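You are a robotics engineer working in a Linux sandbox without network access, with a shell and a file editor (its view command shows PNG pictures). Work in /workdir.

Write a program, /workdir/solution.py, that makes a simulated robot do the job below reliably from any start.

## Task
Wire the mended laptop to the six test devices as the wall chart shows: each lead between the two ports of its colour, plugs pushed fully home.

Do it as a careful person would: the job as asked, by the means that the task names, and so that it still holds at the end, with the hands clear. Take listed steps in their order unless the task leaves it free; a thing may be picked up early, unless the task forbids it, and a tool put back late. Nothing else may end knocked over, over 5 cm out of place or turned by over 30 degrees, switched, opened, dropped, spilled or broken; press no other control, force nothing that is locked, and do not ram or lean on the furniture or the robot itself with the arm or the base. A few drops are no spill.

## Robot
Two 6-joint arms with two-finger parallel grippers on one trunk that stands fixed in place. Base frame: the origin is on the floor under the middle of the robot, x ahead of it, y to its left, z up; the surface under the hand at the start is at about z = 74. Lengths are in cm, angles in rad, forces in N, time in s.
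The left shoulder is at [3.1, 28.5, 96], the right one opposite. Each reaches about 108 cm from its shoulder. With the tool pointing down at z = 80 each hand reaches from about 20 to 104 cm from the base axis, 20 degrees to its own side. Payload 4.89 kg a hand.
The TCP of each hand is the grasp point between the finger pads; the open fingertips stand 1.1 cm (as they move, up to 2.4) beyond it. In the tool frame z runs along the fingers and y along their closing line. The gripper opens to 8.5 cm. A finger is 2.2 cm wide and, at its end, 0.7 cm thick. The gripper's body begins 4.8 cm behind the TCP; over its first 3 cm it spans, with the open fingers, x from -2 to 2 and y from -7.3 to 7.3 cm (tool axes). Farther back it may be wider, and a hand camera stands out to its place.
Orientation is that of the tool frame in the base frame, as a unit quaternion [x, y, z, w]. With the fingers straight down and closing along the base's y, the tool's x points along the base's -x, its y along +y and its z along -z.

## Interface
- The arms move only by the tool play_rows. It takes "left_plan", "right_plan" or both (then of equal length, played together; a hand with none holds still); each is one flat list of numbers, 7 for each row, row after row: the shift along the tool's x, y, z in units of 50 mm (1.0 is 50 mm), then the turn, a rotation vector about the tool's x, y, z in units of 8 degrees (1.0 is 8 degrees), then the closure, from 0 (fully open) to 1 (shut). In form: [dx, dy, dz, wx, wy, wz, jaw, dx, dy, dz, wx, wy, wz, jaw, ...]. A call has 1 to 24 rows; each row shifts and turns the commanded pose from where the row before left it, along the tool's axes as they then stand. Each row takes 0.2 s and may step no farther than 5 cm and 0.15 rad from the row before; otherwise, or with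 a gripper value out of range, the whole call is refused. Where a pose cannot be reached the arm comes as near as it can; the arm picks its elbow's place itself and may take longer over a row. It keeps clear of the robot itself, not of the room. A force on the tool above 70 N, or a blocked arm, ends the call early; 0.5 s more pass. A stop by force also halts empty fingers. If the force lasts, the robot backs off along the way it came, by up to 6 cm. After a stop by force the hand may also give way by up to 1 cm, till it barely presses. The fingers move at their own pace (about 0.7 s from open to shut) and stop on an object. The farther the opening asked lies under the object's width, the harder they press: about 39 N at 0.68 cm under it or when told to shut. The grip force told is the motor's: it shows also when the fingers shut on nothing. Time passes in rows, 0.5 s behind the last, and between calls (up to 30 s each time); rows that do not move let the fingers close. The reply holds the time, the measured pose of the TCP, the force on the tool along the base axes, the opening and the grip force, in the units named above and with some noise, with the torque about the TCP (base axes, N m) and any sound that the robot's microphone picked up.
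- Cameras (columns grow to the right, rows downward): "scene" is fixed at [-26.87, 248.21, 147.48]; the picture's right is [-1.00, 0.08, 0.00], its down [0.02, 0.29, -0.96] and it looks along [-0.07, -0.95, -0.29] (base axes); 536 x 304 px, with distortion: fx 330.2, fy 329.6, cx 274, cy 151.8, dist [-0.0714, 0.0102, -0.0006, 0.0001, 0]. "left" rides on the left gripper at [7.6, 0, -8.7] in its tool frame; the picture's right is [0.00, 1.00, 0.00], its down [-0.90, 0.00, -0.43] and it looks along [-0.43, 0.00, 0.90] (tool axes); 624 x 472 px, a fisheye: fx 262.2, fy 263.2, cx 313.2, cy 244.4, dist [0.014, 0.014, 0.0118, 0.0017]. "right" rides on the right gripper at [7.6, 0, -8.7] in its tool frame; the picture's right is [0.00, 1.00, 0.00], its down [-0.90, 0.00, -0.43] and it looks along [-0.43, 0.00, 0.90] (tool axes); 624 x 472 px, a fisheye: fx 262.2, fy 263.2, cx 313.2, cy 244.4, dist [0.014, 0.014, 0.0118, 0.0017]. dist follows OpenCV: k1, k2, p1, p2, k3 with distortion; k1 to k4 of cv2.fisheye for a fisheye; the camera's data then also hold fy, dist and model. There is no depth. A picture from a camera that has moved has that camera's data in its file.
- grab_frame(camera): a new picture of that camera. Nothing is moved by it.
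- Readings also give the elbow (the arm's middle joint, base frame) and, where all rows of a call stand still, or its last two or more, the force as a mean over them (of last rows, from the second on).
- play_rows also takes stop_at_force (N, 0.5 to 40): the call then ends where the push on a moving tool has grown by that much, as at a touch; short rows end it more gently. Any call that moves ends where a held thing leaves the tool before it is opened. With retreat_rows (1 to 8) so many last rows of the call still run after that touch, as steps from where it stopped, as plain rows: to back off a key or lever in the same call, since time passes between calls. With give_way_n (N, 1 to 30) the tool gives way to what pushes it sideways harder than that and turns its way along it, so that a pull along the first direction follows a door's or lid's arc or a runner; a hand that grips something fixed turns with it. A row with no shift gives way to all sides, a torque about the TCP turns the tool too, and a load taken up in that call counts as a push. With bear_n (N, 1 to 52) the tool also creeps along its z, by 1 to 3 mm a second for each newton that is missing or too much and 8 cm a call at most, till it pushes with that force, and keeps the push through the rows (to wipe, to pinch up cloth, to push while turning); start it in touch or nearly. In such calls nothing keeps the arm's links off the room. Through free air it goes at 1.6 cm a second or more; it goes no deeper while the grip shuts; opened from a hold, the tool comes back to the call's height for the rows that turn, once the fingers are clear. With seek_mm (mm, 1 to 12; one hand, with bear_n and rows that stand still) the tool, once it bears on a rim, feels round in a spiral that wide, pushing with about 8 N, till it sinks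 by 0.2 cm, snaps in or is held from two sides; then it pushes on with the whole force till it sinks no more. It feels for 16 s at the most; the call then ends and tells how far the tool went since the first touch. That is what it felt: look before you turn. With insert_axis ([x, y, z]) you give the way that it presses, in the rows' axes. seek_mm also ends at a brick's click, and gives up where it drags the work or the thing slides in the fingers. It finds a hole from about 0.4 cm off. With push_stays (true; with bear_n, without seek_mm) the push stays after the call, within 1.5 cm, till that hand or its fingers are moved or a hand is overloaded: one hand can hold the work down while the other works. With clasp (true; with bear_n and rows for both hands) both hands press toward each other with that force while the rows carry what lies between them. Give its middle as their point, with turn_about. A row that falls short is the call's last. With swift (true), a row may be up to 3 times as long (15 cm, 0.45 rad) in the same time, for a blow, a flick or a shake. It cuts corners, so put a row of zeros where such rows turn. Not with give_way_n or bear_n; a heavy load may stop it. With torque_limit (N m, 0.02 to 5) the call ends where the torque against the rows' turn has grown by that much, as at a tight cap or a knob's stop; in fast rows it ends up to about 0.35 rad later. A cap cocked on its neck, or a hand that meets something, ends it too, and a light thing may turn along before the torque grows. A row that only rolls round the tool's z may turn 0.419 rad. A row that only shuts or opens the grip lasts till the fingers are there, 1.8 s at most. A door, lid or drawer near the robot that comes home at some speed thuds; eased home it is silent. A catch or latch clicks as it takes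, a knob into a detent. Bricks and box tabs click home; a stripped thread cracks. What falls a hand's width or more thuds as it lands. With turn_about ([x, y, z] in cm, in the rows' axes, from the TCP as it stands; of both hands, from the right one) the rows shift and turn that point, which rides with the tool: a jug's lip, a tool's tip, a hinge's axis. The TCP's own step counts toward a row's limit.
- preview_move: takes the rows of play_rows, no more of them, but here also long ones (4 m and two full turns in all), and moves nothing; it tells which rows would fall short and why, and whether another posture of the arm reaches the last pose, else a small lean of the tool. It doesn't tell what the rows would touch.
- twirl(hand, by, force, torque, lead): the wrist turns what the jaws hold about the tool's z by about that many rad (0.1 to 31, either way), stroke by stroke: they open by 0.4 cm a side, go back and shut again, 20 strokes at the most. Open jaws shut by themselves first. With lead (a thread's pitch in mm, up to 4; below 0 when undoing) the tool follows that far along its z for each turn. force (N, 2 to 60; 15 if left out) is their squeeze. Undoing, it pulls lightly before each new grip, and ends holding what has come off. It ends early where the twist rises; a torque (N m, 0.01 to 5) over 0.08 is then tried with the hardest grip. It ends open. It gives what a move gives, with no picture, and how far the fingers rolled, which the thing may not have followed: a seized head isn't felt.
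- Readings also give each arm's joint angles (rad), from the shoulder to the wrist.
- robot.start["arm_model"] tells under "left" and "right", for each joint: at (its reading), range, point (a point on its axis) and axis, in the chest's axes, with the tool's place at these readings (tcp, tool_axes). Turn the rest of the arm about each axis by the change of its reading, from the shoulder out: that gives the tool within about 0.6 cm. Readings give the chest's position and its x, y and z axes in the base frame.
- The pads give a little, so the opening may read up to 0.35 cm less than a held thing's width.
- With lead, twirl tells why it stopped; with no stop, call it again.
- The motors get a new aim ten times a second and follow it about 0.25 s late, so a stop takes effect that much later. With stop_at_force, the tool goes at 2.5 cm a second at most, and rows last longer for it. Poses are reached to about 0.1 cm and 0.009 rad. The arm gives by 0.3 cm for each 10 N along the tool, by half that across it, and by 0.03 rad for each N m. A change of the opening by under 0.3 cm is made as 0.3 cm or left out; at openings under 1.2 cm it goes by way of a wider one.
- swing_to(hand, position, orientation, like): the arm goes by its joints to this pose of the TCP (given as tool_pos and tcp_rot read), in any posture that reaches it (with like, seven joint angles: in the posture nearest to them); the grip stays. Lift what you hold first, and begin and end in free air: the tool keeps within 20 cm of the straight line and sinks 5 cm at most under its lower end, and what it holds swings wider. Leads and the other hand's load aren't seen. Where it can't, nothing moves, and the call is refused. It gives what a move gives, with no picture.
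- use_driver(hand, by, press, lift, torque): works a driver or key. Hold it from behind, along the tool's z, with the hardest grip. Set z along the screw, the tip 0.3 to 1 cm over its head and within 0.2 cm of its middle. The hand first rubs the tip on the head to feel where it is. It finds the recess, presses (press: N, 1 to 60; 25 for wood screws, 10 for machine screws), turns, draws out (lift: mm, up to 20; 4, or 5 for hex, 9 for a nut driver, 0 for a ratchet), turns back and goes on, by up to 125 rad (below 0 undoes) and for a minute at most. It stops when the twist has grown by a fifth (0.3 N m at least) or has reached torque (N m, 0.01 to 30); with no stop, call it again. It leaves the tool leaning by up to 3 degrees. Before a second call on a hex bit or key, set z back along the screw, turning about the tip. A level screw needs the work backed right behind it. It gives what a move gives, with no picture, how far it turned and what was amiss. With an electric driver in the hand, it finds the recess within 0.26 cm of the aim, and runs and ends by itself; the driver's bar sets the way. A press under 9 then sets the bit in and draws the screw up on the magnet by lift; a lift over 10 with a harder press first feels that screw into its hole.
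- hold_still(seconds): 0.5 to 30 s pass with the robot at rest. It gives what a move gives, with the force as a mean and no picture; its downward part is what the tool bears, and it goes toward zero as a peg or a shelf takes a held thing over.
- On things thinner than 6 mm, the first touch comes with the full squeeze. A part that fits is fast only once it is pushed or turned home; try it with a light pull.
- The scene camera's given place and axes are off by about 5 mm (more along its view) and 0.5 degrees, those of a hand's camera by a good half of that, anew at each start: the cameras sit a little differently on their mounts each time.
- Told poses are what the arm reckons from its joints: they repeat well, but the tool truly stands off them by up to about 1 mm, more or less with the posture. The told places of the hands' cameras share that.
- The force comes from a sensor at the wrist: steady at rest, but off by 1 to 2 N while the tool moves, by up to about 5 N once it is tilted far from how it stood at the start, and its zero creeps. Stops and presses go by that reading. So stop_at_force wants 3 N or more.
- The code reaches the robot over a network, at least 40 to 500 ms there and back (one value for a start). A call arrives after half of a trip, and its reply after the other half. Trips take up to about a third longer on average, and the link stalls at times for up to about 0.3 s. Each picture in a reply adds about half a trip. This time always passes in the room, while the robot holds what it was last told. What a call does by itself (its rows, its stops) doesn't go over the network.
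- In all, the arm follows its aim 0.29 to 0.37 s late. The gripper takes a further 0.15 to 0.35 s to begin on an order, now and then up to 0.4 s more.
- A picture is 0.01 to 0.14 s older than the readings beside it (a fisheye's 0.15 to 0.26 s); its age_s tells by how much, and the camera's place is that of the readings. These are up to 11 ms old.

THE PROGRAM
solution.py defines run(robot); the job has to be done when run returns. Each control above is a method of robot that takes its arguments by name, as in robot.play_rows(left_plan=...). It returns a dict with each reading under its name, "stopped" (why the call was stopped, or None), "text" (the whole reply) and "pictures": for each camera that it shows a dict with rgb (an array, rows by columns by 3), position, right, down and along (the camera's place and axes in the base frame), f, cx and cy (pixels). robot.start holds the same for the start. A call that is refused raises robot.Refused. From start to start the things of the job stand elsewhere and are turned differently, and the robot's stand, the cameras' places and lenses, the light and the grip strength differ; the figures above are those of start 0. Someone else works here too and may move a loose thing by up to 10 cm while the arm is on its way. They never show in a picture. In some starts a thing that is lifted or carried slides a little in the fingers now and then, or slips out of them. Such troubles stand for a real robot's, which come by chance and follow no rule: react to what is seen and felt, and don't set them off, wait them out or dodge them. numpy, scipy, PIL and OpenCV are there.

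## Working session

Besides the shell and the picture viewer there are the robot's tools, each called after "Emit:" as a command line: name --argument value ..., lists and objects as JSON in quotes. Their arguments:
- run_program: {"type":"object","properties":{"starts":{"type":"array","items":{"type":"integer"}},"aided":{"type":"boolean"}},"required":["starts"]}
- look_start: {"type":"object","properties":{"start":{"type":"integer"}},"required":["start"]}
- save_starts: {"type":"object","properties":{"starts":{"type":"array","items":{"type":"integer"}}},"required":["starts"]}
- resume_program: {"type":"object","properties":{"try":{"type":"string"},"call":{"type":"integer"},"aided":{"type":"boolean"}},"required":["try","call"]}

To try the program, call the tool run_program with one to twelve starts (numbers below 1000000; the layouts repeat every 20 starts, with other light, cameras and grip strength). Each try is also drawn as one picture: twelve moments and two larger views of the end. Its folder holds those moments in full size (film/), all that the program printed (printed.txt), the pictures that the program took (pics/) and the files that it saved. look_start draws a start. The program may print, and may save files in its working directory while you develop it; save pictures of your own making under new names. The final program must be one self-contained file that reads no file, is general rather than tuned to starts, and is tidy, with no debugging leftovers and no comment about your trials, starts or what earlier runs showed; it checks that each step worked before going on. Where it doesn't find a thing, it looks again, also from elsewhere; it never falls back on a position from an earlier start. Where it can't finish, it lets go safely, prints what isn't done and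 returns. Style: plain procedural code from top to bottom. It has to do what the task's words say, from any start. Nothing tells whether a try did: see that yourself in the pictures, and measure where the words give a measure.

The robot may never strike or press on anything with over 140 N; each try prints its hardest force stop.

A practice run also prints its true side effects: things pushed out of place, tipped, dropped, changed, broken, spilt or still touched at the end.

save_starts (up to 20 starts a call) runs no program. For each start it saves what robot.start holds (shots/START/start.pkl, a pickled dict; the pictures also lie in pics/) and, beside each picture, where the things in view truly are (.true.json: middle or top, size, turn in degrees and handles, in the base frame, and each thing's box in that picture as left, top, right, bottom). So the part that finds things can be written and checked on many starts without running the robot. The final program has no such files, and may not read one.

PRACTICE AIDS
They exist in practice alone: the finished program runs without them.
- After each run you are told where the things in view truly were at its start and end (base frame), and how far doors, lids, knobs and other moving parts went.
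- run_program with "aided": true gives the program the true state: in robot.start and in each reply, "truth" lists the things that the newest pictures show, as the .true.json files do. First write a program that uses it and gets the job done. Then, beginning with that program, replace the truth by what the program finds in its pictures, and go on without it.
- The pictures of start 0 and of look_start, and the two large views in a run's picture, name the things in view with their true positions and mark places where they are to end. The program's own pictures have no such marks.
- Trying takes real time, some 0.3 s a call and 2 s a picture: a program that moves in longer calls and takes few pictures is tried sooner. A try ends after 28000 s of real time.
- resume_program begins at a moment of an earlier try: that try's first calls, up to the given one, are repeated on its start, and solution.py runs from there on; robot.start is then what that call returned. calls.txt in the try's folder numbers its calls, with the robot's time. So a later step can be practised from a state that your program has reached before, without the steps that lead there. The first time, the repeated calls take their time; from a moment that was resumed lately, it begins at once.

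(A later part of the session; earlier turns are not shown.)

View /workdir/v/m.png

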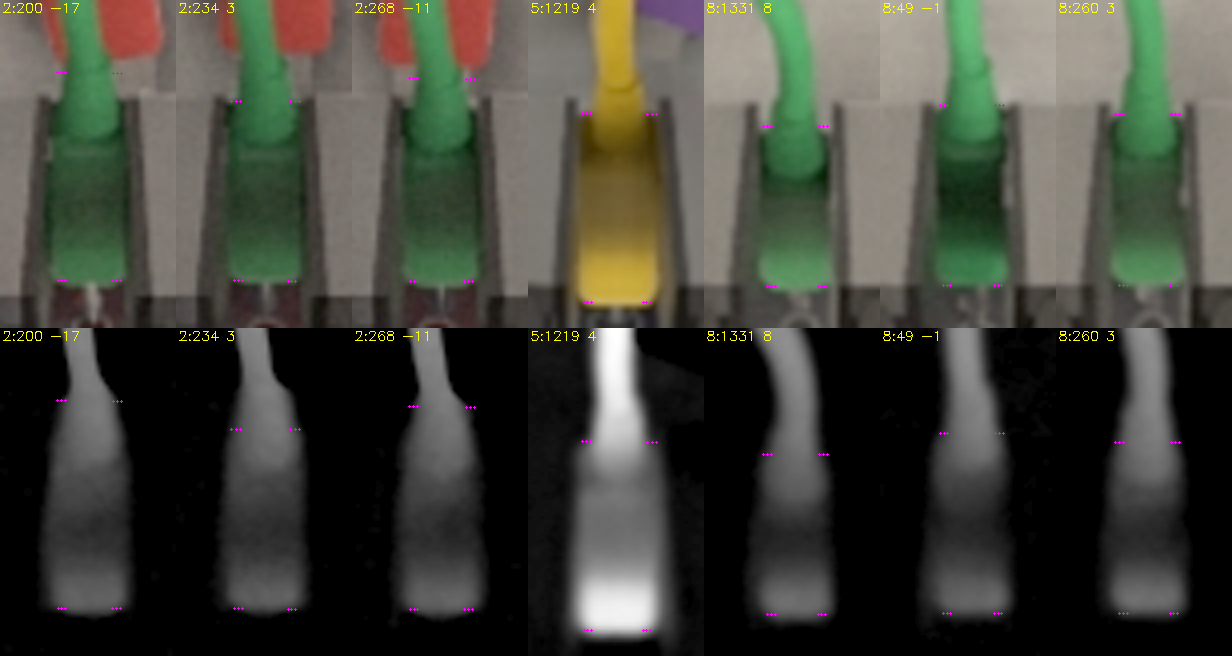

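```bash
cd /workdir && cat > dev/zoff.py <<'EOF'
import sys,re
import numpy as np
for d in sys.argv[1:]:
    out=[]
    for l in open(d+'/log.txt'):
        if l.startswith('< come_down'): land=float(l.split()[-1])
        m=re.match(r'> seat_plug \[(\w+), port\((\w+),([-\d.]+),\[([^\]]*)\]',l)
        if m: cur=(m[2][:3],float(m[3]),float(m[4].split()[2]))
        m=re.match(r'   pressed 16 short \S+ \[([^\]]*)\]',l)
        if m: y,z=map(float,m[1].split()); out.append(f'{cur[0]}{cur[1]:.0f} z{cur[2]-78:.2f} l{land:+.2f} [{y:+.2f} {z:+.2f}]')
    print(d[5:]); print('  '+'; '.join(out))
EOF
python dev/zoff.py runs/012_* runs/011_start5; grep fit_ports runs/012_start8/log.txt
```

```text
012_start2
  red-30 z0.29 l-0.01 [-0.02 +0.02]; whi-6 z0.31 l+0.00 [-0.03 -0.05]; red-2 z0.31 l+0.00 [-0.02 -0.04]; gre-38 z0.29 l+0.03 [+0.00 +0.02]; whi-22 z0.29 l+0.00 [-0.00 -0.02]; gre-10 z0.31 l+0.02 [-0.03 +0.01]; yel38 z0.31 l+0.04 [+0.00 +0.02]; pur30 z0.31 l-0.01 [-0.01 -0.01]; blu6 z0.29 l+0.01 [+0.02 +0.05]; blu22 z0.31 l+0.03 [-0.01 +0.02]; pur2 z0.29 l-0.01 [-0.01 -0.03]; yel10 z0.29 l+0.03 [+0.01 +0.01]
012_start8
  whi-6 z0.37 l+0.01 [+0.03 -0.10]; gre-38 z0.34 l+0.04 [-0.01 -0.08]; red-30 z0.34 l+0.01 [-0.01 -0.06]; whi-22 z0.34 l+0.02 [-0.00 -0.03]; blu6 z0.29 l+0.01 [-0.04 +0.01]; yel10 z0.29 l+0.03 [-0.01 +0.03]; pur30 z0.31 l-0.03 [+0.00 -0.03]; pur2 z0.29 l-0.02 [-0.03 -0.01]; yel38 z0.31 l+0.04 [-0.02 +0.01]; blu22 z0.31 l+0.00 [-0.02 -0.01]; red-2 z0.37 l+0.02 [+0.03 -0.05]; gre-10 z0.37 l+0.06 [-0.01 -0.22]
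011_start5
  gre-38 z0.39 l+0.10 [+0.03 -0.01]; whi-6 z0.46 l+0.08 [+0.08 -0.02]; whi-22 z0.39 l+0.09 [+0.02 +0.01]; blu6 z0.34 l+0.07 [-0.03 +0.04]; blu22 z0.37 l+0.06 [-0.01 -0.07]; red-30 z0.39 l+0.06 [+0.03 +0.01]; pur30 z0.37 l+0.04 [-0.01 -0.03]
< fit_ports rack([78.13  0.97 74.02],-0.07)
< fit_ports rack([78.2   0.98 73.99],-0.07)
< fit_ports rack([78.13  1.01 73.94],-0.00)
< fit_ports rack([78.13  1.02 73.96],0.02)
```

```bash
cd /workdir && wc -l src/*.py && cat build.sh
```

```text
   91 src/a_const.py
  140 src/b_camera.py
  132 src/c_rig.py
  235 src/d_plugs.py
   59 src/d_plugs2.py
   79 src/e_motion.py
  358 src/f_job.py
 1094 total
#!/bin/bash
# usage: build.sh [dev wrapper]  -> solution.py
cd /workdir
python - "$@" <<'PY'
import sys,glob
parts=[open(f).read().strip('\n') for f in sorted(glob.glob('src/*.py'))]
core='\n\n\n'.join(parts)+'\n'
open('core.py','w').write(core)
open('solution.py','w').write(core+''.join('\n\n'+open(f).read() for f in sys.argv[1:]))
PY
```

```bash
cd /workdir && cat src/a_const.py src/b_camera.py
```

```text
"""Wire the laptop to its six test devices.

Each hand calibrates its camera on its own fingers, measures the ports on its
side of the rack, and then takes the plugs one at a time: look from above, free
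the plug if another lead is in the way, grip, carry, push home, check.
Lengths are in cm, angles in degrees unless a name says otherwise.
"""
import math

import cv2
import numpy as np
from scipy.ndimage import gaussian_filter, map_coordinates
from scipy.optimize import least_squares, linear_sum_assignment
from scipy.spatial.transform import Rotation

# ---------------------------------------------------------------- the things

BENCH_Z = 74.0
NEAREST_X = 36.0        # nothing is laid nearer to the bench's edge
UP = np.array([0.0, 0.0, 1.0])

# Hue (degrees) and chroma of each lead, relative to the bench. White has neither.
TINTS = {"yellow": (82, 0.45), "red": (31, 0.70), "purple": (-62, 0.42),
         "blue": (-108, 0.62), "green": (158, 0.55)}

# Length, width and height of each plug's body and of its metal tip.
BODY = {"yellow": (3.0, 1.1, 1.1), "blue": (2.9, 1.5, 1.3), "purple": (3.0, 2.1, 1.1),
        "red": (3.0, 1.7, 1.0), "white": (3.0, 1.7, 1.0), "green": (2.7, 1.0, 1.0)}
TIP = {"yellow": (0.9, 0.55, 0.55), "blue": (1.2, 1.2, 0.85), "purple": (0.9, 1.4, 0.45),
       "red": (0.9, 1.2, 0.45), "white": (0.9, 1.2, 0.45), "green": (1.4, 0.35, 0.35)}
ROUNDING = {"yellow": 0.09, "blue": 0.12, "purple": 0.09, "red": 0.09, "white": 0.08, "green": 0.07}
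ROUND_TIPS = ("yellow", "green")
COLOURS = tuple(BODY)
BOOT = 0.9              # strain relief behind the body
CABLE = 0.4             # its thickness
CABLE_LENGTH = 42.0
HOME = 0.3              # a seated plug seems to stand off its port by less than this
MOST_SETBACKS = 8       # with one lead, in one round

# The rack's frame: origin on the bench under the middle of the port face,
# x into the rack, y along it, z up. A coloured label sits under every port.
LAPTOP_SLOTS = (-10.0, -6.0, -2.0, 2.0, 6.0, 10.0)
DEVICE_SLOTS = (-38.5, -30.2, -22.0, 22.0, 30.2, 38.5)
PORT_HEIGHT = 4.35
LABEL_HEIGHT = 1.55
RACK_HALF_LENGTH = 44.0
RACK_TOP = 7.0
DEVICE_TOPS = {"green": 13.8, "purple": 12.0, "yellow": 8.6}

# ----------------------------------------------------------------- the hands

SIDES = {"right": -1, "left": 1}
FINGERS_DOWN = np.diag([-1.0, 1.0, -1.0])
FULL_GAP = 8.53
FINGER_REACH = 2.42     # nearly shut fingertips, beyond the TCP
FINGER_HALF = 1.1
FINGER_THICK = 0.7
TOUCH_GIVE = 0.06       # how far the fingertips seem to sink into the bench at a touch
STIFFNESS = 32.0        # of the arm, in N for each cm
PLAY = 0.45             # between each finger and a thing about to be gripped
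WIDE_PLAY = 1.7         # on letting go of a loose thing, which may twist and catch between the fingers
GRIP_BACK = 1.75        # from the front of a plug's body to the middle of the pads
WRIST_RANGE = 130.0     # of the hand's heading
LEAN = 12.0             # keeps the gripper's body off the tall devices

CAMERA_AT = np.array([7.63, 0.0, -8.66])
CAMERA_AXES = np.array([[0, 1, 0], [-0.9028, 0, -0.43], [-0.43, 0, 0.9028]])

# Straight pieces of the open gripper's outline (tool frame, one finger's side).
OUTLINE = np.array([
    [[-1.095, -4.265, 0.586], [-1.099, -4.265, -2.344]],
    [[0.622, -4.265, 1.056], [-0.498, -4.265, 1.054]],
    [[0.980, -4.829, 0.857], [1.010, -4.322, 0.815]],
    [[0.717, -5.582, -2.137], [0.697, -5.585, -0.071]],
    [[1.677, -3.121, -4.744], [1.743, -2.119, -5.920]],
    [[1.797, -2.809, -6.911], [1.779, -3.861, -5.680]],
    [[1.245, -7.051, -6.297], [1.228, -7.326, -4.280]],
    [[-1.177, -6.171, -4.274], [-1.144, -5.831, -6.726]],
    [[1.103, -1.372, -4.940], [1.099, -0.719, -4.947]]])

# Boxes (x, y and z ranges, tool frame) that hold the nearly shut hand.
HAND_BOXES = (((-1.1, 1.1), (-2.9, 2.9), (-1.5, 2.4)),
              ((-2.0, 2.0), (-4.5, 4.5), (-4.0, -1.5)),
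              ((-2.0, 2.0), (-6.8, 6.8), (-10.0, -4.0)),
              ((-5.8, 3.8), (-3.8, 3.8), (-12.5, -8.3)),
              ((6.0, 10.0), (-1.8, 1.8), (-12.0, -8.0)))



FINGER_ROW = 258        # the gripper never shows above this row of its camera's picture
GRAIN = 0.125           # cell of the bench maps
# ------------------------------------------------------------------ geometry

def turn(axis, degrees):
    return Rotation.from_euler(axis, degrees, degrees=True).as_matrix()


def heading_axes(heading):
    """Unit vectors ahead and to the left for a heading on the bench."""
    frame = turn("z", heading)
    return frame[:, 0], frame[:, 1]


def tool_frame(heading, lean):
    """Fingers down, closing across the heading, their tips leaning ahead."""
    return turn("z", heading) @ turn("y", -lean) @ FINGERS_DOWN


def pose_on_bench(place, heading, lean):
    """The tool's pose with the fingertips just touching the bench at a place."""
    frame = tool_frame(heading, lean)
    tips = [*place, BENCH_Z + FINGER_HALF * math.sin(math.radians(lean))]
    return tips - FINGER_REACH * frame[:, 2], frame


def wrap(degrees):
    return (degrees + 180.0) % 360.0 - 180.0


def box_corners(xs, ys, zs):
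    return np.array([[x, y, z] for x in xs for y in ys for z in zs], float)


# ------------------------------------------------------------------- cameras

def make_view(picture, mount, on_tool=False):
    """A picture with its camera's corrected pose, in the base or the tool frame."""
    told = np.array([picture["right"], picture["down"], picture["along"]], float)
    axes, at = (CAMERA_AXES, CAMERA_AT) if on_tool else (told, np.array(picture["position"]))
    return {"rgb": picture["rgb"], "dist": np.array(picture["dist"], float),
            "focal": np.array([picture["f"], picture["fy"]]),
            "centre": np.array([picture["cx"], picture["cy"]]) - 0.5,
            "at": at + axes.T @ CAMERA_AXES @ mount[:3],
            "axes": Rotation.from_rotvec(mount[3:6]).as_matrix() @ axes}


def project(view, points):
    """Pixels of points, by the fisheye model."""
    local = (np.asarray(points, float) - view["at"]) @ view["axes"].T
    radius = np.hypot(local[..., 0], local[..., 1]) + 1e-12
    angle = np.arctan2(radius, local[..., 2])
    bent = angle * np.polyval([*view["dist"][::-1], 1.0], angle * angle)
    return view["centre"] + view["focal"] * local[..., :2] * (bent / radius)[..., None]


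def sample(image, pixels):
    return map_coordinates(image, [pixels[..., 1], pixels[..., 0]], order=1, mode="constant")


def resample(view, points):
    """The colours that the camera sees at a grid of points."""
    pixels = project(view, points).astype(np.float32)
    return cv2.remap(view["rgb"].astype(np.float32), pixels[..., 0], pixels[..., 1], cv2.INTER_LINEAR)


def brightness(view):
    return gaussian_filter(view["rgb"].astype(float).mean(axis=2), 0.6)


def peak_offset(before, peak, after):
    """Where a parabola through three even samples tops, in steps from the middle one."""
    return np.clip(0.5 * (before - after) / np.minimum(before - 2 * peak + after, -1e-9), -1, 1)


def find_edges(image, points, normals, reach):
    """The steepest rise of the image along each normal, and its size."""
    steps = np.arange(-reach - 1, reach + 1.01, 0.25)
    values = sample(image, points[:, None] + normals[:, None] * steps[:, None])
    rise = values[:, 8:] - values[:, :-8]
    best = np.clip(rise.argmax(axis=1), 1, rise.shape[1] - 2)
    before, peak, after = (rise[np.arange(len(best)), best + k] for k in (-1, 0, 1))
    offset = steps[4 + best] + 0.25 * peak_offset(before, peak, after)
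    return points + normals * offset[:, None], peak


def fit_mount(picture):
    """The camera's shift and turn on its mount, from the open gripper's outline; or None."""
    lines = np.concatenate([OUTLINE, OUTLINE[:, ::-1] * [1, -1, 1]])
    along = np.repeat(lines[:, 1] - lines[:, 0], 8, axis=0)
    share = np.tile(np.linspace(0, 1, 8), len(lines))[:, None]
    points = np.repeat(lines[:, 0], 8, axis=0) + along * share
    spread = np.array([0.36, 0.34, 0.55, 0.005, 0.005, 0.005, 0.5])
    mount = np.zeros(7)     # the last entry is how far the outline seems swollen, in pixels
    grey = brightness(make_view(picture, mount))
    for reach in (16, 10, 6, 3, 2):
        view = make_view(picture, mount, on_tool=True)
        pixels = project(view, points)
        tangents = project(view, points + 1e-3 * along) - pixels
        normals = tangents[:, ::-1] * [1, -1] / np.linalg.norm(tangents, axis=1)[:, None]
        edges, rise = find_edges(grey, pixels, normals, reach)

        def misfit(trial):
            moved = project(make_view(picture, trial, on_tool=True), points)
            return np.r_[(((moved - edges) * normals).sum(axis=1) + trial[6])[rise > 25], trial / spread]

        fit = least_squares(misfit, mount, loss="cauchy", f_scale=max(0.3, reach / 5), x_scale=spread)
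        mount = fit.x
    return mount if np.sum(np.abs(fit.fun[:-7]) < 0.6) > 0.72 * len(points) else None


def opponents(ratio):
    """The red-green and yellow-blue parts of colours given relative to grey."""
    red, green, blue = np.moveaxis(ratio, -1, 0)
    return (red - green) / math.sqrt(2), (red + green - 2 * blue) / math.sqrt(6)


def tint_maps(ratio, most=1.0):
    """How fully each pixel shows each lead's colour, given colours relative to grey."""
    a, b = opponents(ratio)
    hue, chroma = np.degrees(np.arctan2(b, a)), np.hypot(a, b) / np.maximum(ratio.mean(axis=-1), 0.3)
    return {colour: np.clip((28 - np.abs(wrap(hue - own_hue))) / 10, 0, 1)
            * np.clip((chroma - 0.05) / (0.8 * own_chroma), 0, most)
            for colour, (own_hue, own_chroma) in TINTS.items()}


def grey_balanced(view):
    """The picture relative to the colour of its light, plain parts."""
    rgb = view["rgb"].astype(np.float32)
    pixels = rgb[::4, ::4].reshape(-1, 3)
    level = pixels.mean(axis=1)
    return rgb / np.median(pixels[level >= np.percentile(level, 60)], axis=0)


def lead_image(view, colour):
    """An image that rises with a lead's colour."""
    ratio = gaussian_filter(grey_balanced(view), (0.6, 0.6, 0))
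    if colour == "white":
        return 0.5 * np.log(ratio.mean(axis=2) + 0.3)
    hue, chroma = TINTS[colour]
    along, across = np.moveaxis(np.stack(opponents(ratio), axis=-1) @ turn("z", hue)[:2, :2], -1, 0)
    return np.maximum(along - 0.8 * np.abs(across), 0) / chroma
```

```bash
cd /workdir && cat src/f_job.py
```

```text
# -------------------------------------------------------------------- survey

def park(arm):
    position, frame = pose(arm)
    move(arm, ([*position[:2], max(position[2], 94.0)], frame), ([50.0, 45.0 * arm["side"], 98.0], tool_frame(0, 0)))


def survey_rack(arms):
    """Calibrate both cameras and find the rack; or None."""
    for x, y, z, lean in ((52, 24, 98, 45), (46, 20, 100, 48), (56, 28, 97, 40), (42, 26, 104, 42)):
        move_both(arms, [([x, y * arm["side"], z], tool_frame(0, lean)) for arm in arms])
        pictures = [snapshot(arm) for arm in arms]
        for arm, picture in zip(arms, pictures):
            if arm["mount"] is None:
                arm["mount"] = fit_mount(picture)
        if all(arm["mount"] is not None for arm in arms):
            rack = find_rack([make_view(picture, arm["mount"]) for arm, picture in zip(arms, pictures)])
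            if rack:
                return rack
    return None


def measure_ports(arm, rack):
    """Place the ports on this hand's side as this hand sees them from close by."""
    for slots, middle in ((LAPTOP_SLOTS, 4.0), (DEVICE_SLOTS, 30.2)):
        middle *= arm["side"]
        near = [port for port in rack["ports"] if port["slot"] in slots and abs(port["slot"] - middle) < 15]
        for back, aside, lean in ((4.5, 0, 32), (5.5, 1.5, 36), (4.5, -1.5, 30), (6.5, 0, 40)):
            goal, frame = rack_point(rack, [-back, middle + aside, 8.5]), tool_frame(rack["heading"], lean)
            move(arm, (goal + [-3, 0, 8], frame), (goal, frame), rest=2)
            fitted = fit_ports(look(arm), rack, near)
            move(arm, (goal + [-3, 0, 8], frame))
            if fitted:
                for port in near:
                    if port["colour"] in arm["colours"]:
                        port["place"] = rack_point(fitted, [0, port["slot"], PORT_HEIGHT])
                break


def open_ports(arm, rack):
    return [port for port in rack["ports"]
            if port["colour"] in arm["colours"] and port["place"] is not None and not port["filled"]]


def hover(arm, rack, foot, height, lean):
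    """Take a picture with the camera this high above a place."""
    frame = tool_frame(rack["heading"], lean)
    goal = np.array([*foot[:2], BENCH_Z + height]) - frame @ CAMERA_AT
    position, held_frame = pose(arm)
    move(arm, ([*position[:2], max(position[2], 88.0)], held_frame), (goal, frame), rest=1)
    return look(arm)


def look_down(arm, rack, foot, height):
    """The loose plugs on the bench as seen from above a place."""
    scan = scan_bench(hover(arm, rack, foot, height, -8), rack)
    wanted = [port["colour"] for port in rack["ports"] if not port["filled"]]
    plugs = [plug for colour in COLOURS if colour in wanted
             for plug in find_plugs(scan, colour)[:wanted.count(colour)]]
    for plug in plugs:
        plug["scan"], plug["range"] = scan, np.linalg.norm(plug["place"] - scan["foot"])
        plug["cable"] = trace_cable(scan, plug)
        plug["free"] = is_free(scan, rack, plug)
        plug["under"] = leads_on_top(scan, plug) & set(wanted)
    return plugs


def list_plugs(arm, rack):
    """The loose plugs round this hand's side of the bench, each as seen from nearest."""
    plugs = []
    for x, y in ((-8, 15), (-8, 36), (-25, 34), (-25, 10), (-8, -8), (-25, -12), (-16, 50)):
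        plugs += look_down(arm, rack, rack_point(rack, [x, y * arm["side"], 0]), 34)
        plugs.sort(key=lambda plug: plug["range"])
        plugs = [plug for i, plug in enumerate(plugs)
                 if all(np.linalg.norm(plug["place"] - other["place"]) > 1.2 for other in plugs[:i])]
        own = [plug for plug in plugs if plug["colour"] in arm["colours"]]
        if len(own) >= len(open_ports(arm, rack)) or (own and x < -8):
            break
    for plug in plugs:
        plug["port"] = choose_port(rack, plug, plugs)
    return plugs


def effort(rack, plug, plugs):
    """Low for a free plug of an uppermost lead that drags nothing along and whose cable will cover no other plug."""
    course = cable_course(rack, plug["port"])
    covers = sum(np.linalg.norm(course - other["place"], axis=1).min() < 3.0 for other in plugs if other is not plug)
    ends = [other for other in plugs if other["colour"] == plug["colour"]]
    under = any(end["under"] for end in ends)
    depth, aside = bench_to_rack(rack, plug["place"])
    travel = abs(aside - plug["port"]["slot"])
    drag = 0.0
    if seated_twin(rack, plug["colour"]) is None:
        shortest = min(abs(bench_to_rack(rack, end["place"])[1] - end["port"]["slot"]) for end in ends)
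        drag = max(0.0, travel - max(shortest + 3.0, 12.0))
    return 400 * (not plug["free"]) + 200 * under + 40 * covers + 35 * drag + abs(depth) + 0.5 * travel


def look_closely(arm, rack, guess):
    """The plug as seen from right above it; or None if it is no longer there."""
    plugs = [plug for plug in look_down(arm, rack, guess["place"] + [-2.0, 0.0], 24)
             if plug["colour"] == guess["colour"] and np.linalg.norm(plug["place"] - guess["place"]) < 2.5]
    if not plugs:
        return None
    plug = min(plugs, key=lambda plug: np.linalg.norm(plug["place"] - guess["place"]))
    return dict(plug, port=guess["port"], overview=guess["scan"])


# ------------------------------------------------------------------ handling

def come_down(arm, place, heading, lean, gap):
    """Lower the fingers round a place until they touch. How high over the bench that is."""
    goal, frame = pose_on_bench(place, heading, lean)
    set_gap(arm, gap)
    move(arm, ([*goal[:2], pose(arm)[0][2]], frame), (goal + 1.8 * UP, frame), rest=1)
    if move(arm, (goal + 0.5 * UP, frame), step=0.5, stop_at_force=5):
        move(arm, (goal - 0.4 * UP, frame), step=0.1, stop_at_force=3.5)
    return pose(arm)[0][2] - goal[2] + TOUCH_GIVE


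def shut(arm):
    set_gap(arm, 0)
    play([(arm, still_rows(arm, 2))])
    return finger_gap(arm)


def holds(arm, colour):
    return abs(finger_gap(arm) - BODY[colour][1]) < 0.2


def let_go(arm, play_each_side):
    """Open, back off along the fingers, and rise."""
    set_gap(arm, finger_gap(arm) + 2 * play_each_side)
    play([(arm, still_rows(arm, 2))])
    position, frame = pose(arm)
    clear = position - 3.0 * frame[:, 2]
    move(arm, (clear, frame), (clear + 5.0 * UP, frame), step=1.7)


def pull_free(arm, rack, plug, skip):
    """Pinch the plug's cable and trail the plug to a bare spot."""
    pinch = find_pinch(plug["scan"], rack, plug, skip)
    if pinch is None:
        return
    place, heading = pinch
    shift, swing = plan_pull(plug["overview"], rack, plug, place)
    if come_down(arm, place, heading, 0, CABLE + 2 * PLAY) < 0.3 and 0.1 < shut(arm) < CABLE + 0.2:
        position, frame = pose(arm)
        turned = tool_frame(np.clip(heading + swing, -WRIST_RANGE, WRIST_RANGE), 0)
        move(arm, (position + 0.6 * UP, frame), (position + [*shift, 0.6], turned), step=2.0, stop_at_force=7)
    let_go(arm, WIDE_PLAY)


def grip_plug(arm, plug):
    """Grip a plug where it lies. The plug in the tool frame; or None."""
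    colour = plug["colour"]
    _, width, height = BODY[colour]
    landing = come_down(arm, grip_place(plug), plug["heading"], LEAN, width + 2 * PLAY)
    if landing > 0.3:
        return None
    shut(arm)
    position, frame = pose(arm)
    rest = ([*plug["place"], BENCH_Z + landing + height / 2] - position) @ frame * [1, 0, 1]
    return held_plug(colour, rest) if holds(arm, colour) else None


def pose_at_port(rack, port, held, distance):
    """The tool's pose with the held plug level and its tip this far before the port."""
    frame = tool_frame(rack["heading"], LEAN + held["pitch"])
    return port["place"] - distance * heading_axes(rack["heading"])[0] - frame @ held["tip"], frame


def tip_offset(arm, rack, port, held):
    """Where the held plug's tip is from the port's mouth, along the rack's axes."""
    position, frame = pose(arm)
    return (position + frame @ held["tip"] - port["place"]) @ turn("z", rack["heading"])


def carry(arm, rack, port, held):
    """Bring the held plug before its port, over the hanging cables. True if nothing caught and it is still held."""
    position, frame = pose(arm)
    x, y, z = rack_local(rack, position)
    staging, level = pose_at_port(rack, port, held, 7.0)
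    out = rack_point(rack, [min(x, rack_local(rack, staging)[0]), y, z + 5.0])
    return move(arm, (position + 2.5 * UP, frame), (out, frame), (staging + 1.4 * UP, level),
                pose_at_port(rack, port, held, 1.8), step=2.0, stop_at_force=8) and holds(arm, held["colour"])


def line_up(arm, rack, port, held, lift):
    """Bring the tip close before the port in small steps, each making up for the last one's error."""
    for distance in (1.2, 0.8, 0.45):
        nudge(arm, turn("z", rack["heading"]) @ ([-distance, 0, lift] - tip_offset(arm, rack, port, held)), rest=1)


def press(arm, rack, travel, force):
    """Push toward the rack until the force is met, then take the load off."""
    ahead, resting = heading_axes(rack["heading"])[0], tool_force(arm)
    travel += force / STIFFNESS + 0.3
    nudge(arm, travel * ahead, rows=min(24, math.ceil(travel / 0.1)), stop_at_force=force)
    load = (resting - tool_force(arm)) @ ahead
    if load > 4.0:
        nudge(arm, -load / STIFFNESS * ahead)


def push_home(arm, rack, port, held):
    """Push the lined-up plug in, harder once it has entered. True if it snapped home."""
    snaps = arm["state"]["snaps"]
    for force in (22, 34):
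        press(arm, rack, TIP[port["colour"]][0] - tip_offset(arm, rack, port, held)[0], force)
        if arm["state"]["snaps"] > snaps:
            press(arm, rack, 0.0, 16)
            return True
        if tip_offset(arm, rack, port, held)[0] < 0.25:
            break
    return False


def seat_plug(arm, rack, port, held):
    """Seat the plug that is held before its port, trying a little higher and lower if it jams. True if it is home."""
    ahead = heading_axes(rack["heading"])[0]
    at_rest = held
    for by_sight, lift in ((True, 0.0), (True, 0.0), (False, 0.0), (True, 0.15), (True, -0.15)):
        line_up(arm, rack, port, held, lift)
        seen = see_held(look(arm, on_tool=True), held) if by_sight else at_rest
        if seen is None or not clears_rack(rack, *pose_at_port(rack, port, seen, -TIP[port["colour"]][0]), 0.15):
            return False
        if abs(seen["pitch"] - held["pitch"]) > 3.0 or abs(seen["up"] - held["up"]) > 0.08:
            held = seen
            move(arm, pose_at_port(rack, port, held, 1.8), step=0.7)
            line_up(arm, rack, port, held, lift)
        if push_home(arm, rack, port, held):
            return True
        depth = tip_offset(arm, rack, port, held)[0]
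        nudge(arm, -(depth + 1.8) * ahead, rows=5)
        if not holds(arm, port["colour"]):
            return False
        if depth < 0.25:    # it met the face, which tells how far ahead of the fingers it is
            rest = held["rest"] + [0.05 - depth, 0, 0] @ tool_frame(0, LEAN)
            held = held_plug(held["colour"], rest, 0.0, held["up"], held["pitch"])
    return False


def put_down(arm, rack, plug):
    """Lay the held plug on a bare spot, or as near to it as its cable lets it go."""
    goal, frame = pose_on_bench(bare_spot(plug["overview"], rack, plug), rack["heading"], LEAN)
    position, held_frame = pose(arm)
    x, y, _ = rack_local(rack, position)
    move(arm, (rack_point(rack, [min(x, -9.0), y, 8.0]), held_frame), (goal + 5.0 * UP, frame),
         step=2.0, stop_at_force=10)
    position, frame = pose(arm)
    move(arm, ([*position[:2], goal[2] + 0.1], frame), step=0.4, stop_at_force=5)


def take_plug(arm, rack, plug):
    """Take a free plug to its port. True if it is home."""
    port, held = plug["port"], grip_plug(arm, plug)
    if held is not None:
        port["filled"] = carry(arm, rack, port, held) and seat_plug(arm, rack, port, held)
        if not port["filled"] and holds(arm, plug["colour"]):
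            put_down(arm, rack, plug)
    let_go(arm, PLAY if port["filled"] else WIDE_PLAY)
    return port["filled"]


def press_again(arm, rack, port, standoff):
    """Grip a plug that stands off its port and push it home."""
    colour = port["colour"]
    length, width, height = BODY[colour]
    goal, frame = pose_on_bench(port["place"][:2], rack["heading"], LEAN)
    goal = goal - (GRIP_BACK + standoff) * heading_axes(rack["heading"])[0]
    goal[2] += port["place"][2] - height / 2 - BENCH_Z
    clear = goal - 3.0 * frame[:, 2]
    set_gap(arm, width + 2 * PLAY)
    move(arm, (clear + 8.0 * UP, frame), (clear, frame), rest=1)
    if move(arm, (goal, frame), step=0.5, stop_at_force=5):
        shut(arm)
        if holds(arm, colour):
            press(arm, rack, standoff, 30)
    let_go(arm, PLAY)


# ------------------------------------------------------------------- the job

def wire_side(arm, rack, patient):
    """Seat this hand's plugs; if patient, only while one lies free and uppermost."""
    setbacks = dict.fromkeys(arm["colours"], 0)
    while open_ports(arm, rack):
        plugs = list_plugs(arm, rack)
        own = [plug for plug in plugs if setbacks.get(plug["colour"], MOST_SETBACKS) < MOST_SETBACKS]
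        if not own:
            break
        guess = min(own, key=lambda plug: effort(rack, plug, plugs) + 30 * setbacks[plug["colour"]])
        if patient and effort(rack, guess, plugs) >= 200:
            break
        plug, count = look_closely(arm, rack, guess), setbacks[guess["colour"]]
        if plug is not None and (not plug["free"] or count % 4 == 3):
            pull_free(arm, rack, plug, 2 * (count // 2 % 3))
        elif plug is not None and take_plug(arm, rack, plug):
            continue
        setbacks[guess["colour"]] += 1
    park(arm)


def standoffs(arm, rack, ports):
    """How far the plug of each of some neighbouring ports stands off; None where none shows from either side."""
    middle = np.mean([port["slot"] for port in ports])
    found = [None] * len(ports)
    for aside in (0.0, 3.0, -3.0):
        view = hover(arm, rack, rack_point(rack, [-12.0, middle + aside, 0]), 25.0, 8)
        found = [old if old is not None and old < HOME else plug_standoff(view, rack, port)
                 for old, port in zip(found, ports)]
        if all(standoff is not None and standoff < HOME for standoff in found):
            break
    return found


def inspect_side(arm, rack):
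    """Look at this hand's seated plugs, press those that stand off, and reopen the ports whose plug is not home."""
    for slots in (DEVICE_SLOTS, LAPTOP_SLOTS):
        ports = [port for port in rack["ports"]
                 if port["colour"] in arm["colours"] and port["slot"] in slots and port["filled"]]
        for port, standoff in zip(ports, standoffs(arm, rack, ports) if ports else []):
            for _ in range(2):
                if standoff is not None and standoff >= HOME:
                    press_again(arm, rack, port, standoff)
                    standoff, = standoffs(arm, rack, [port])
            port["filled"] = standoff is not None and standoff < HOME
    park(arm)


def run(robot):
    state = {"robot": robot, "reading": robot.start, "snaps": 0}
    arms = [{"name": name, "side": side, "state": state, "jaw": 0.0, "mount": None} for name, side in SIDES.items()]
    rack = survey_rack(arms)
    if rack is None:
        print("Not done: the rack of devices was not found, so no lead is wired.")
        return
    for arm in arms:
        arm["colours"] = [port["colour"] for port in rack["ports"]
                          if port["slot"] in DEVICE_SLOTS and port["slot"] * arm["side"] > 0]
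        park(arm)
    for arm in arms:
        measure_ports(arm, rack)
        park(arm)
    for arm in arms:
        wire_side(arm, rack, patient=True)
    for _ in range(3):
        for arm in arms:
            if open_ports(arm, rack):
                wire_side(arm, rack, patient=False)
        for arm in arms:
            inspect_side(arm, rack)
        if all(port["filled"] for port in rack["ports"]):
            return
    for port in rack["ports"]:
        if not port["filled"]:
            where = "the laptop" if port["slot"] in LAPTOP_SLOTS else "its device"
            print(f"Not done: the {port['colour']} lead is not home in {where}.")
```

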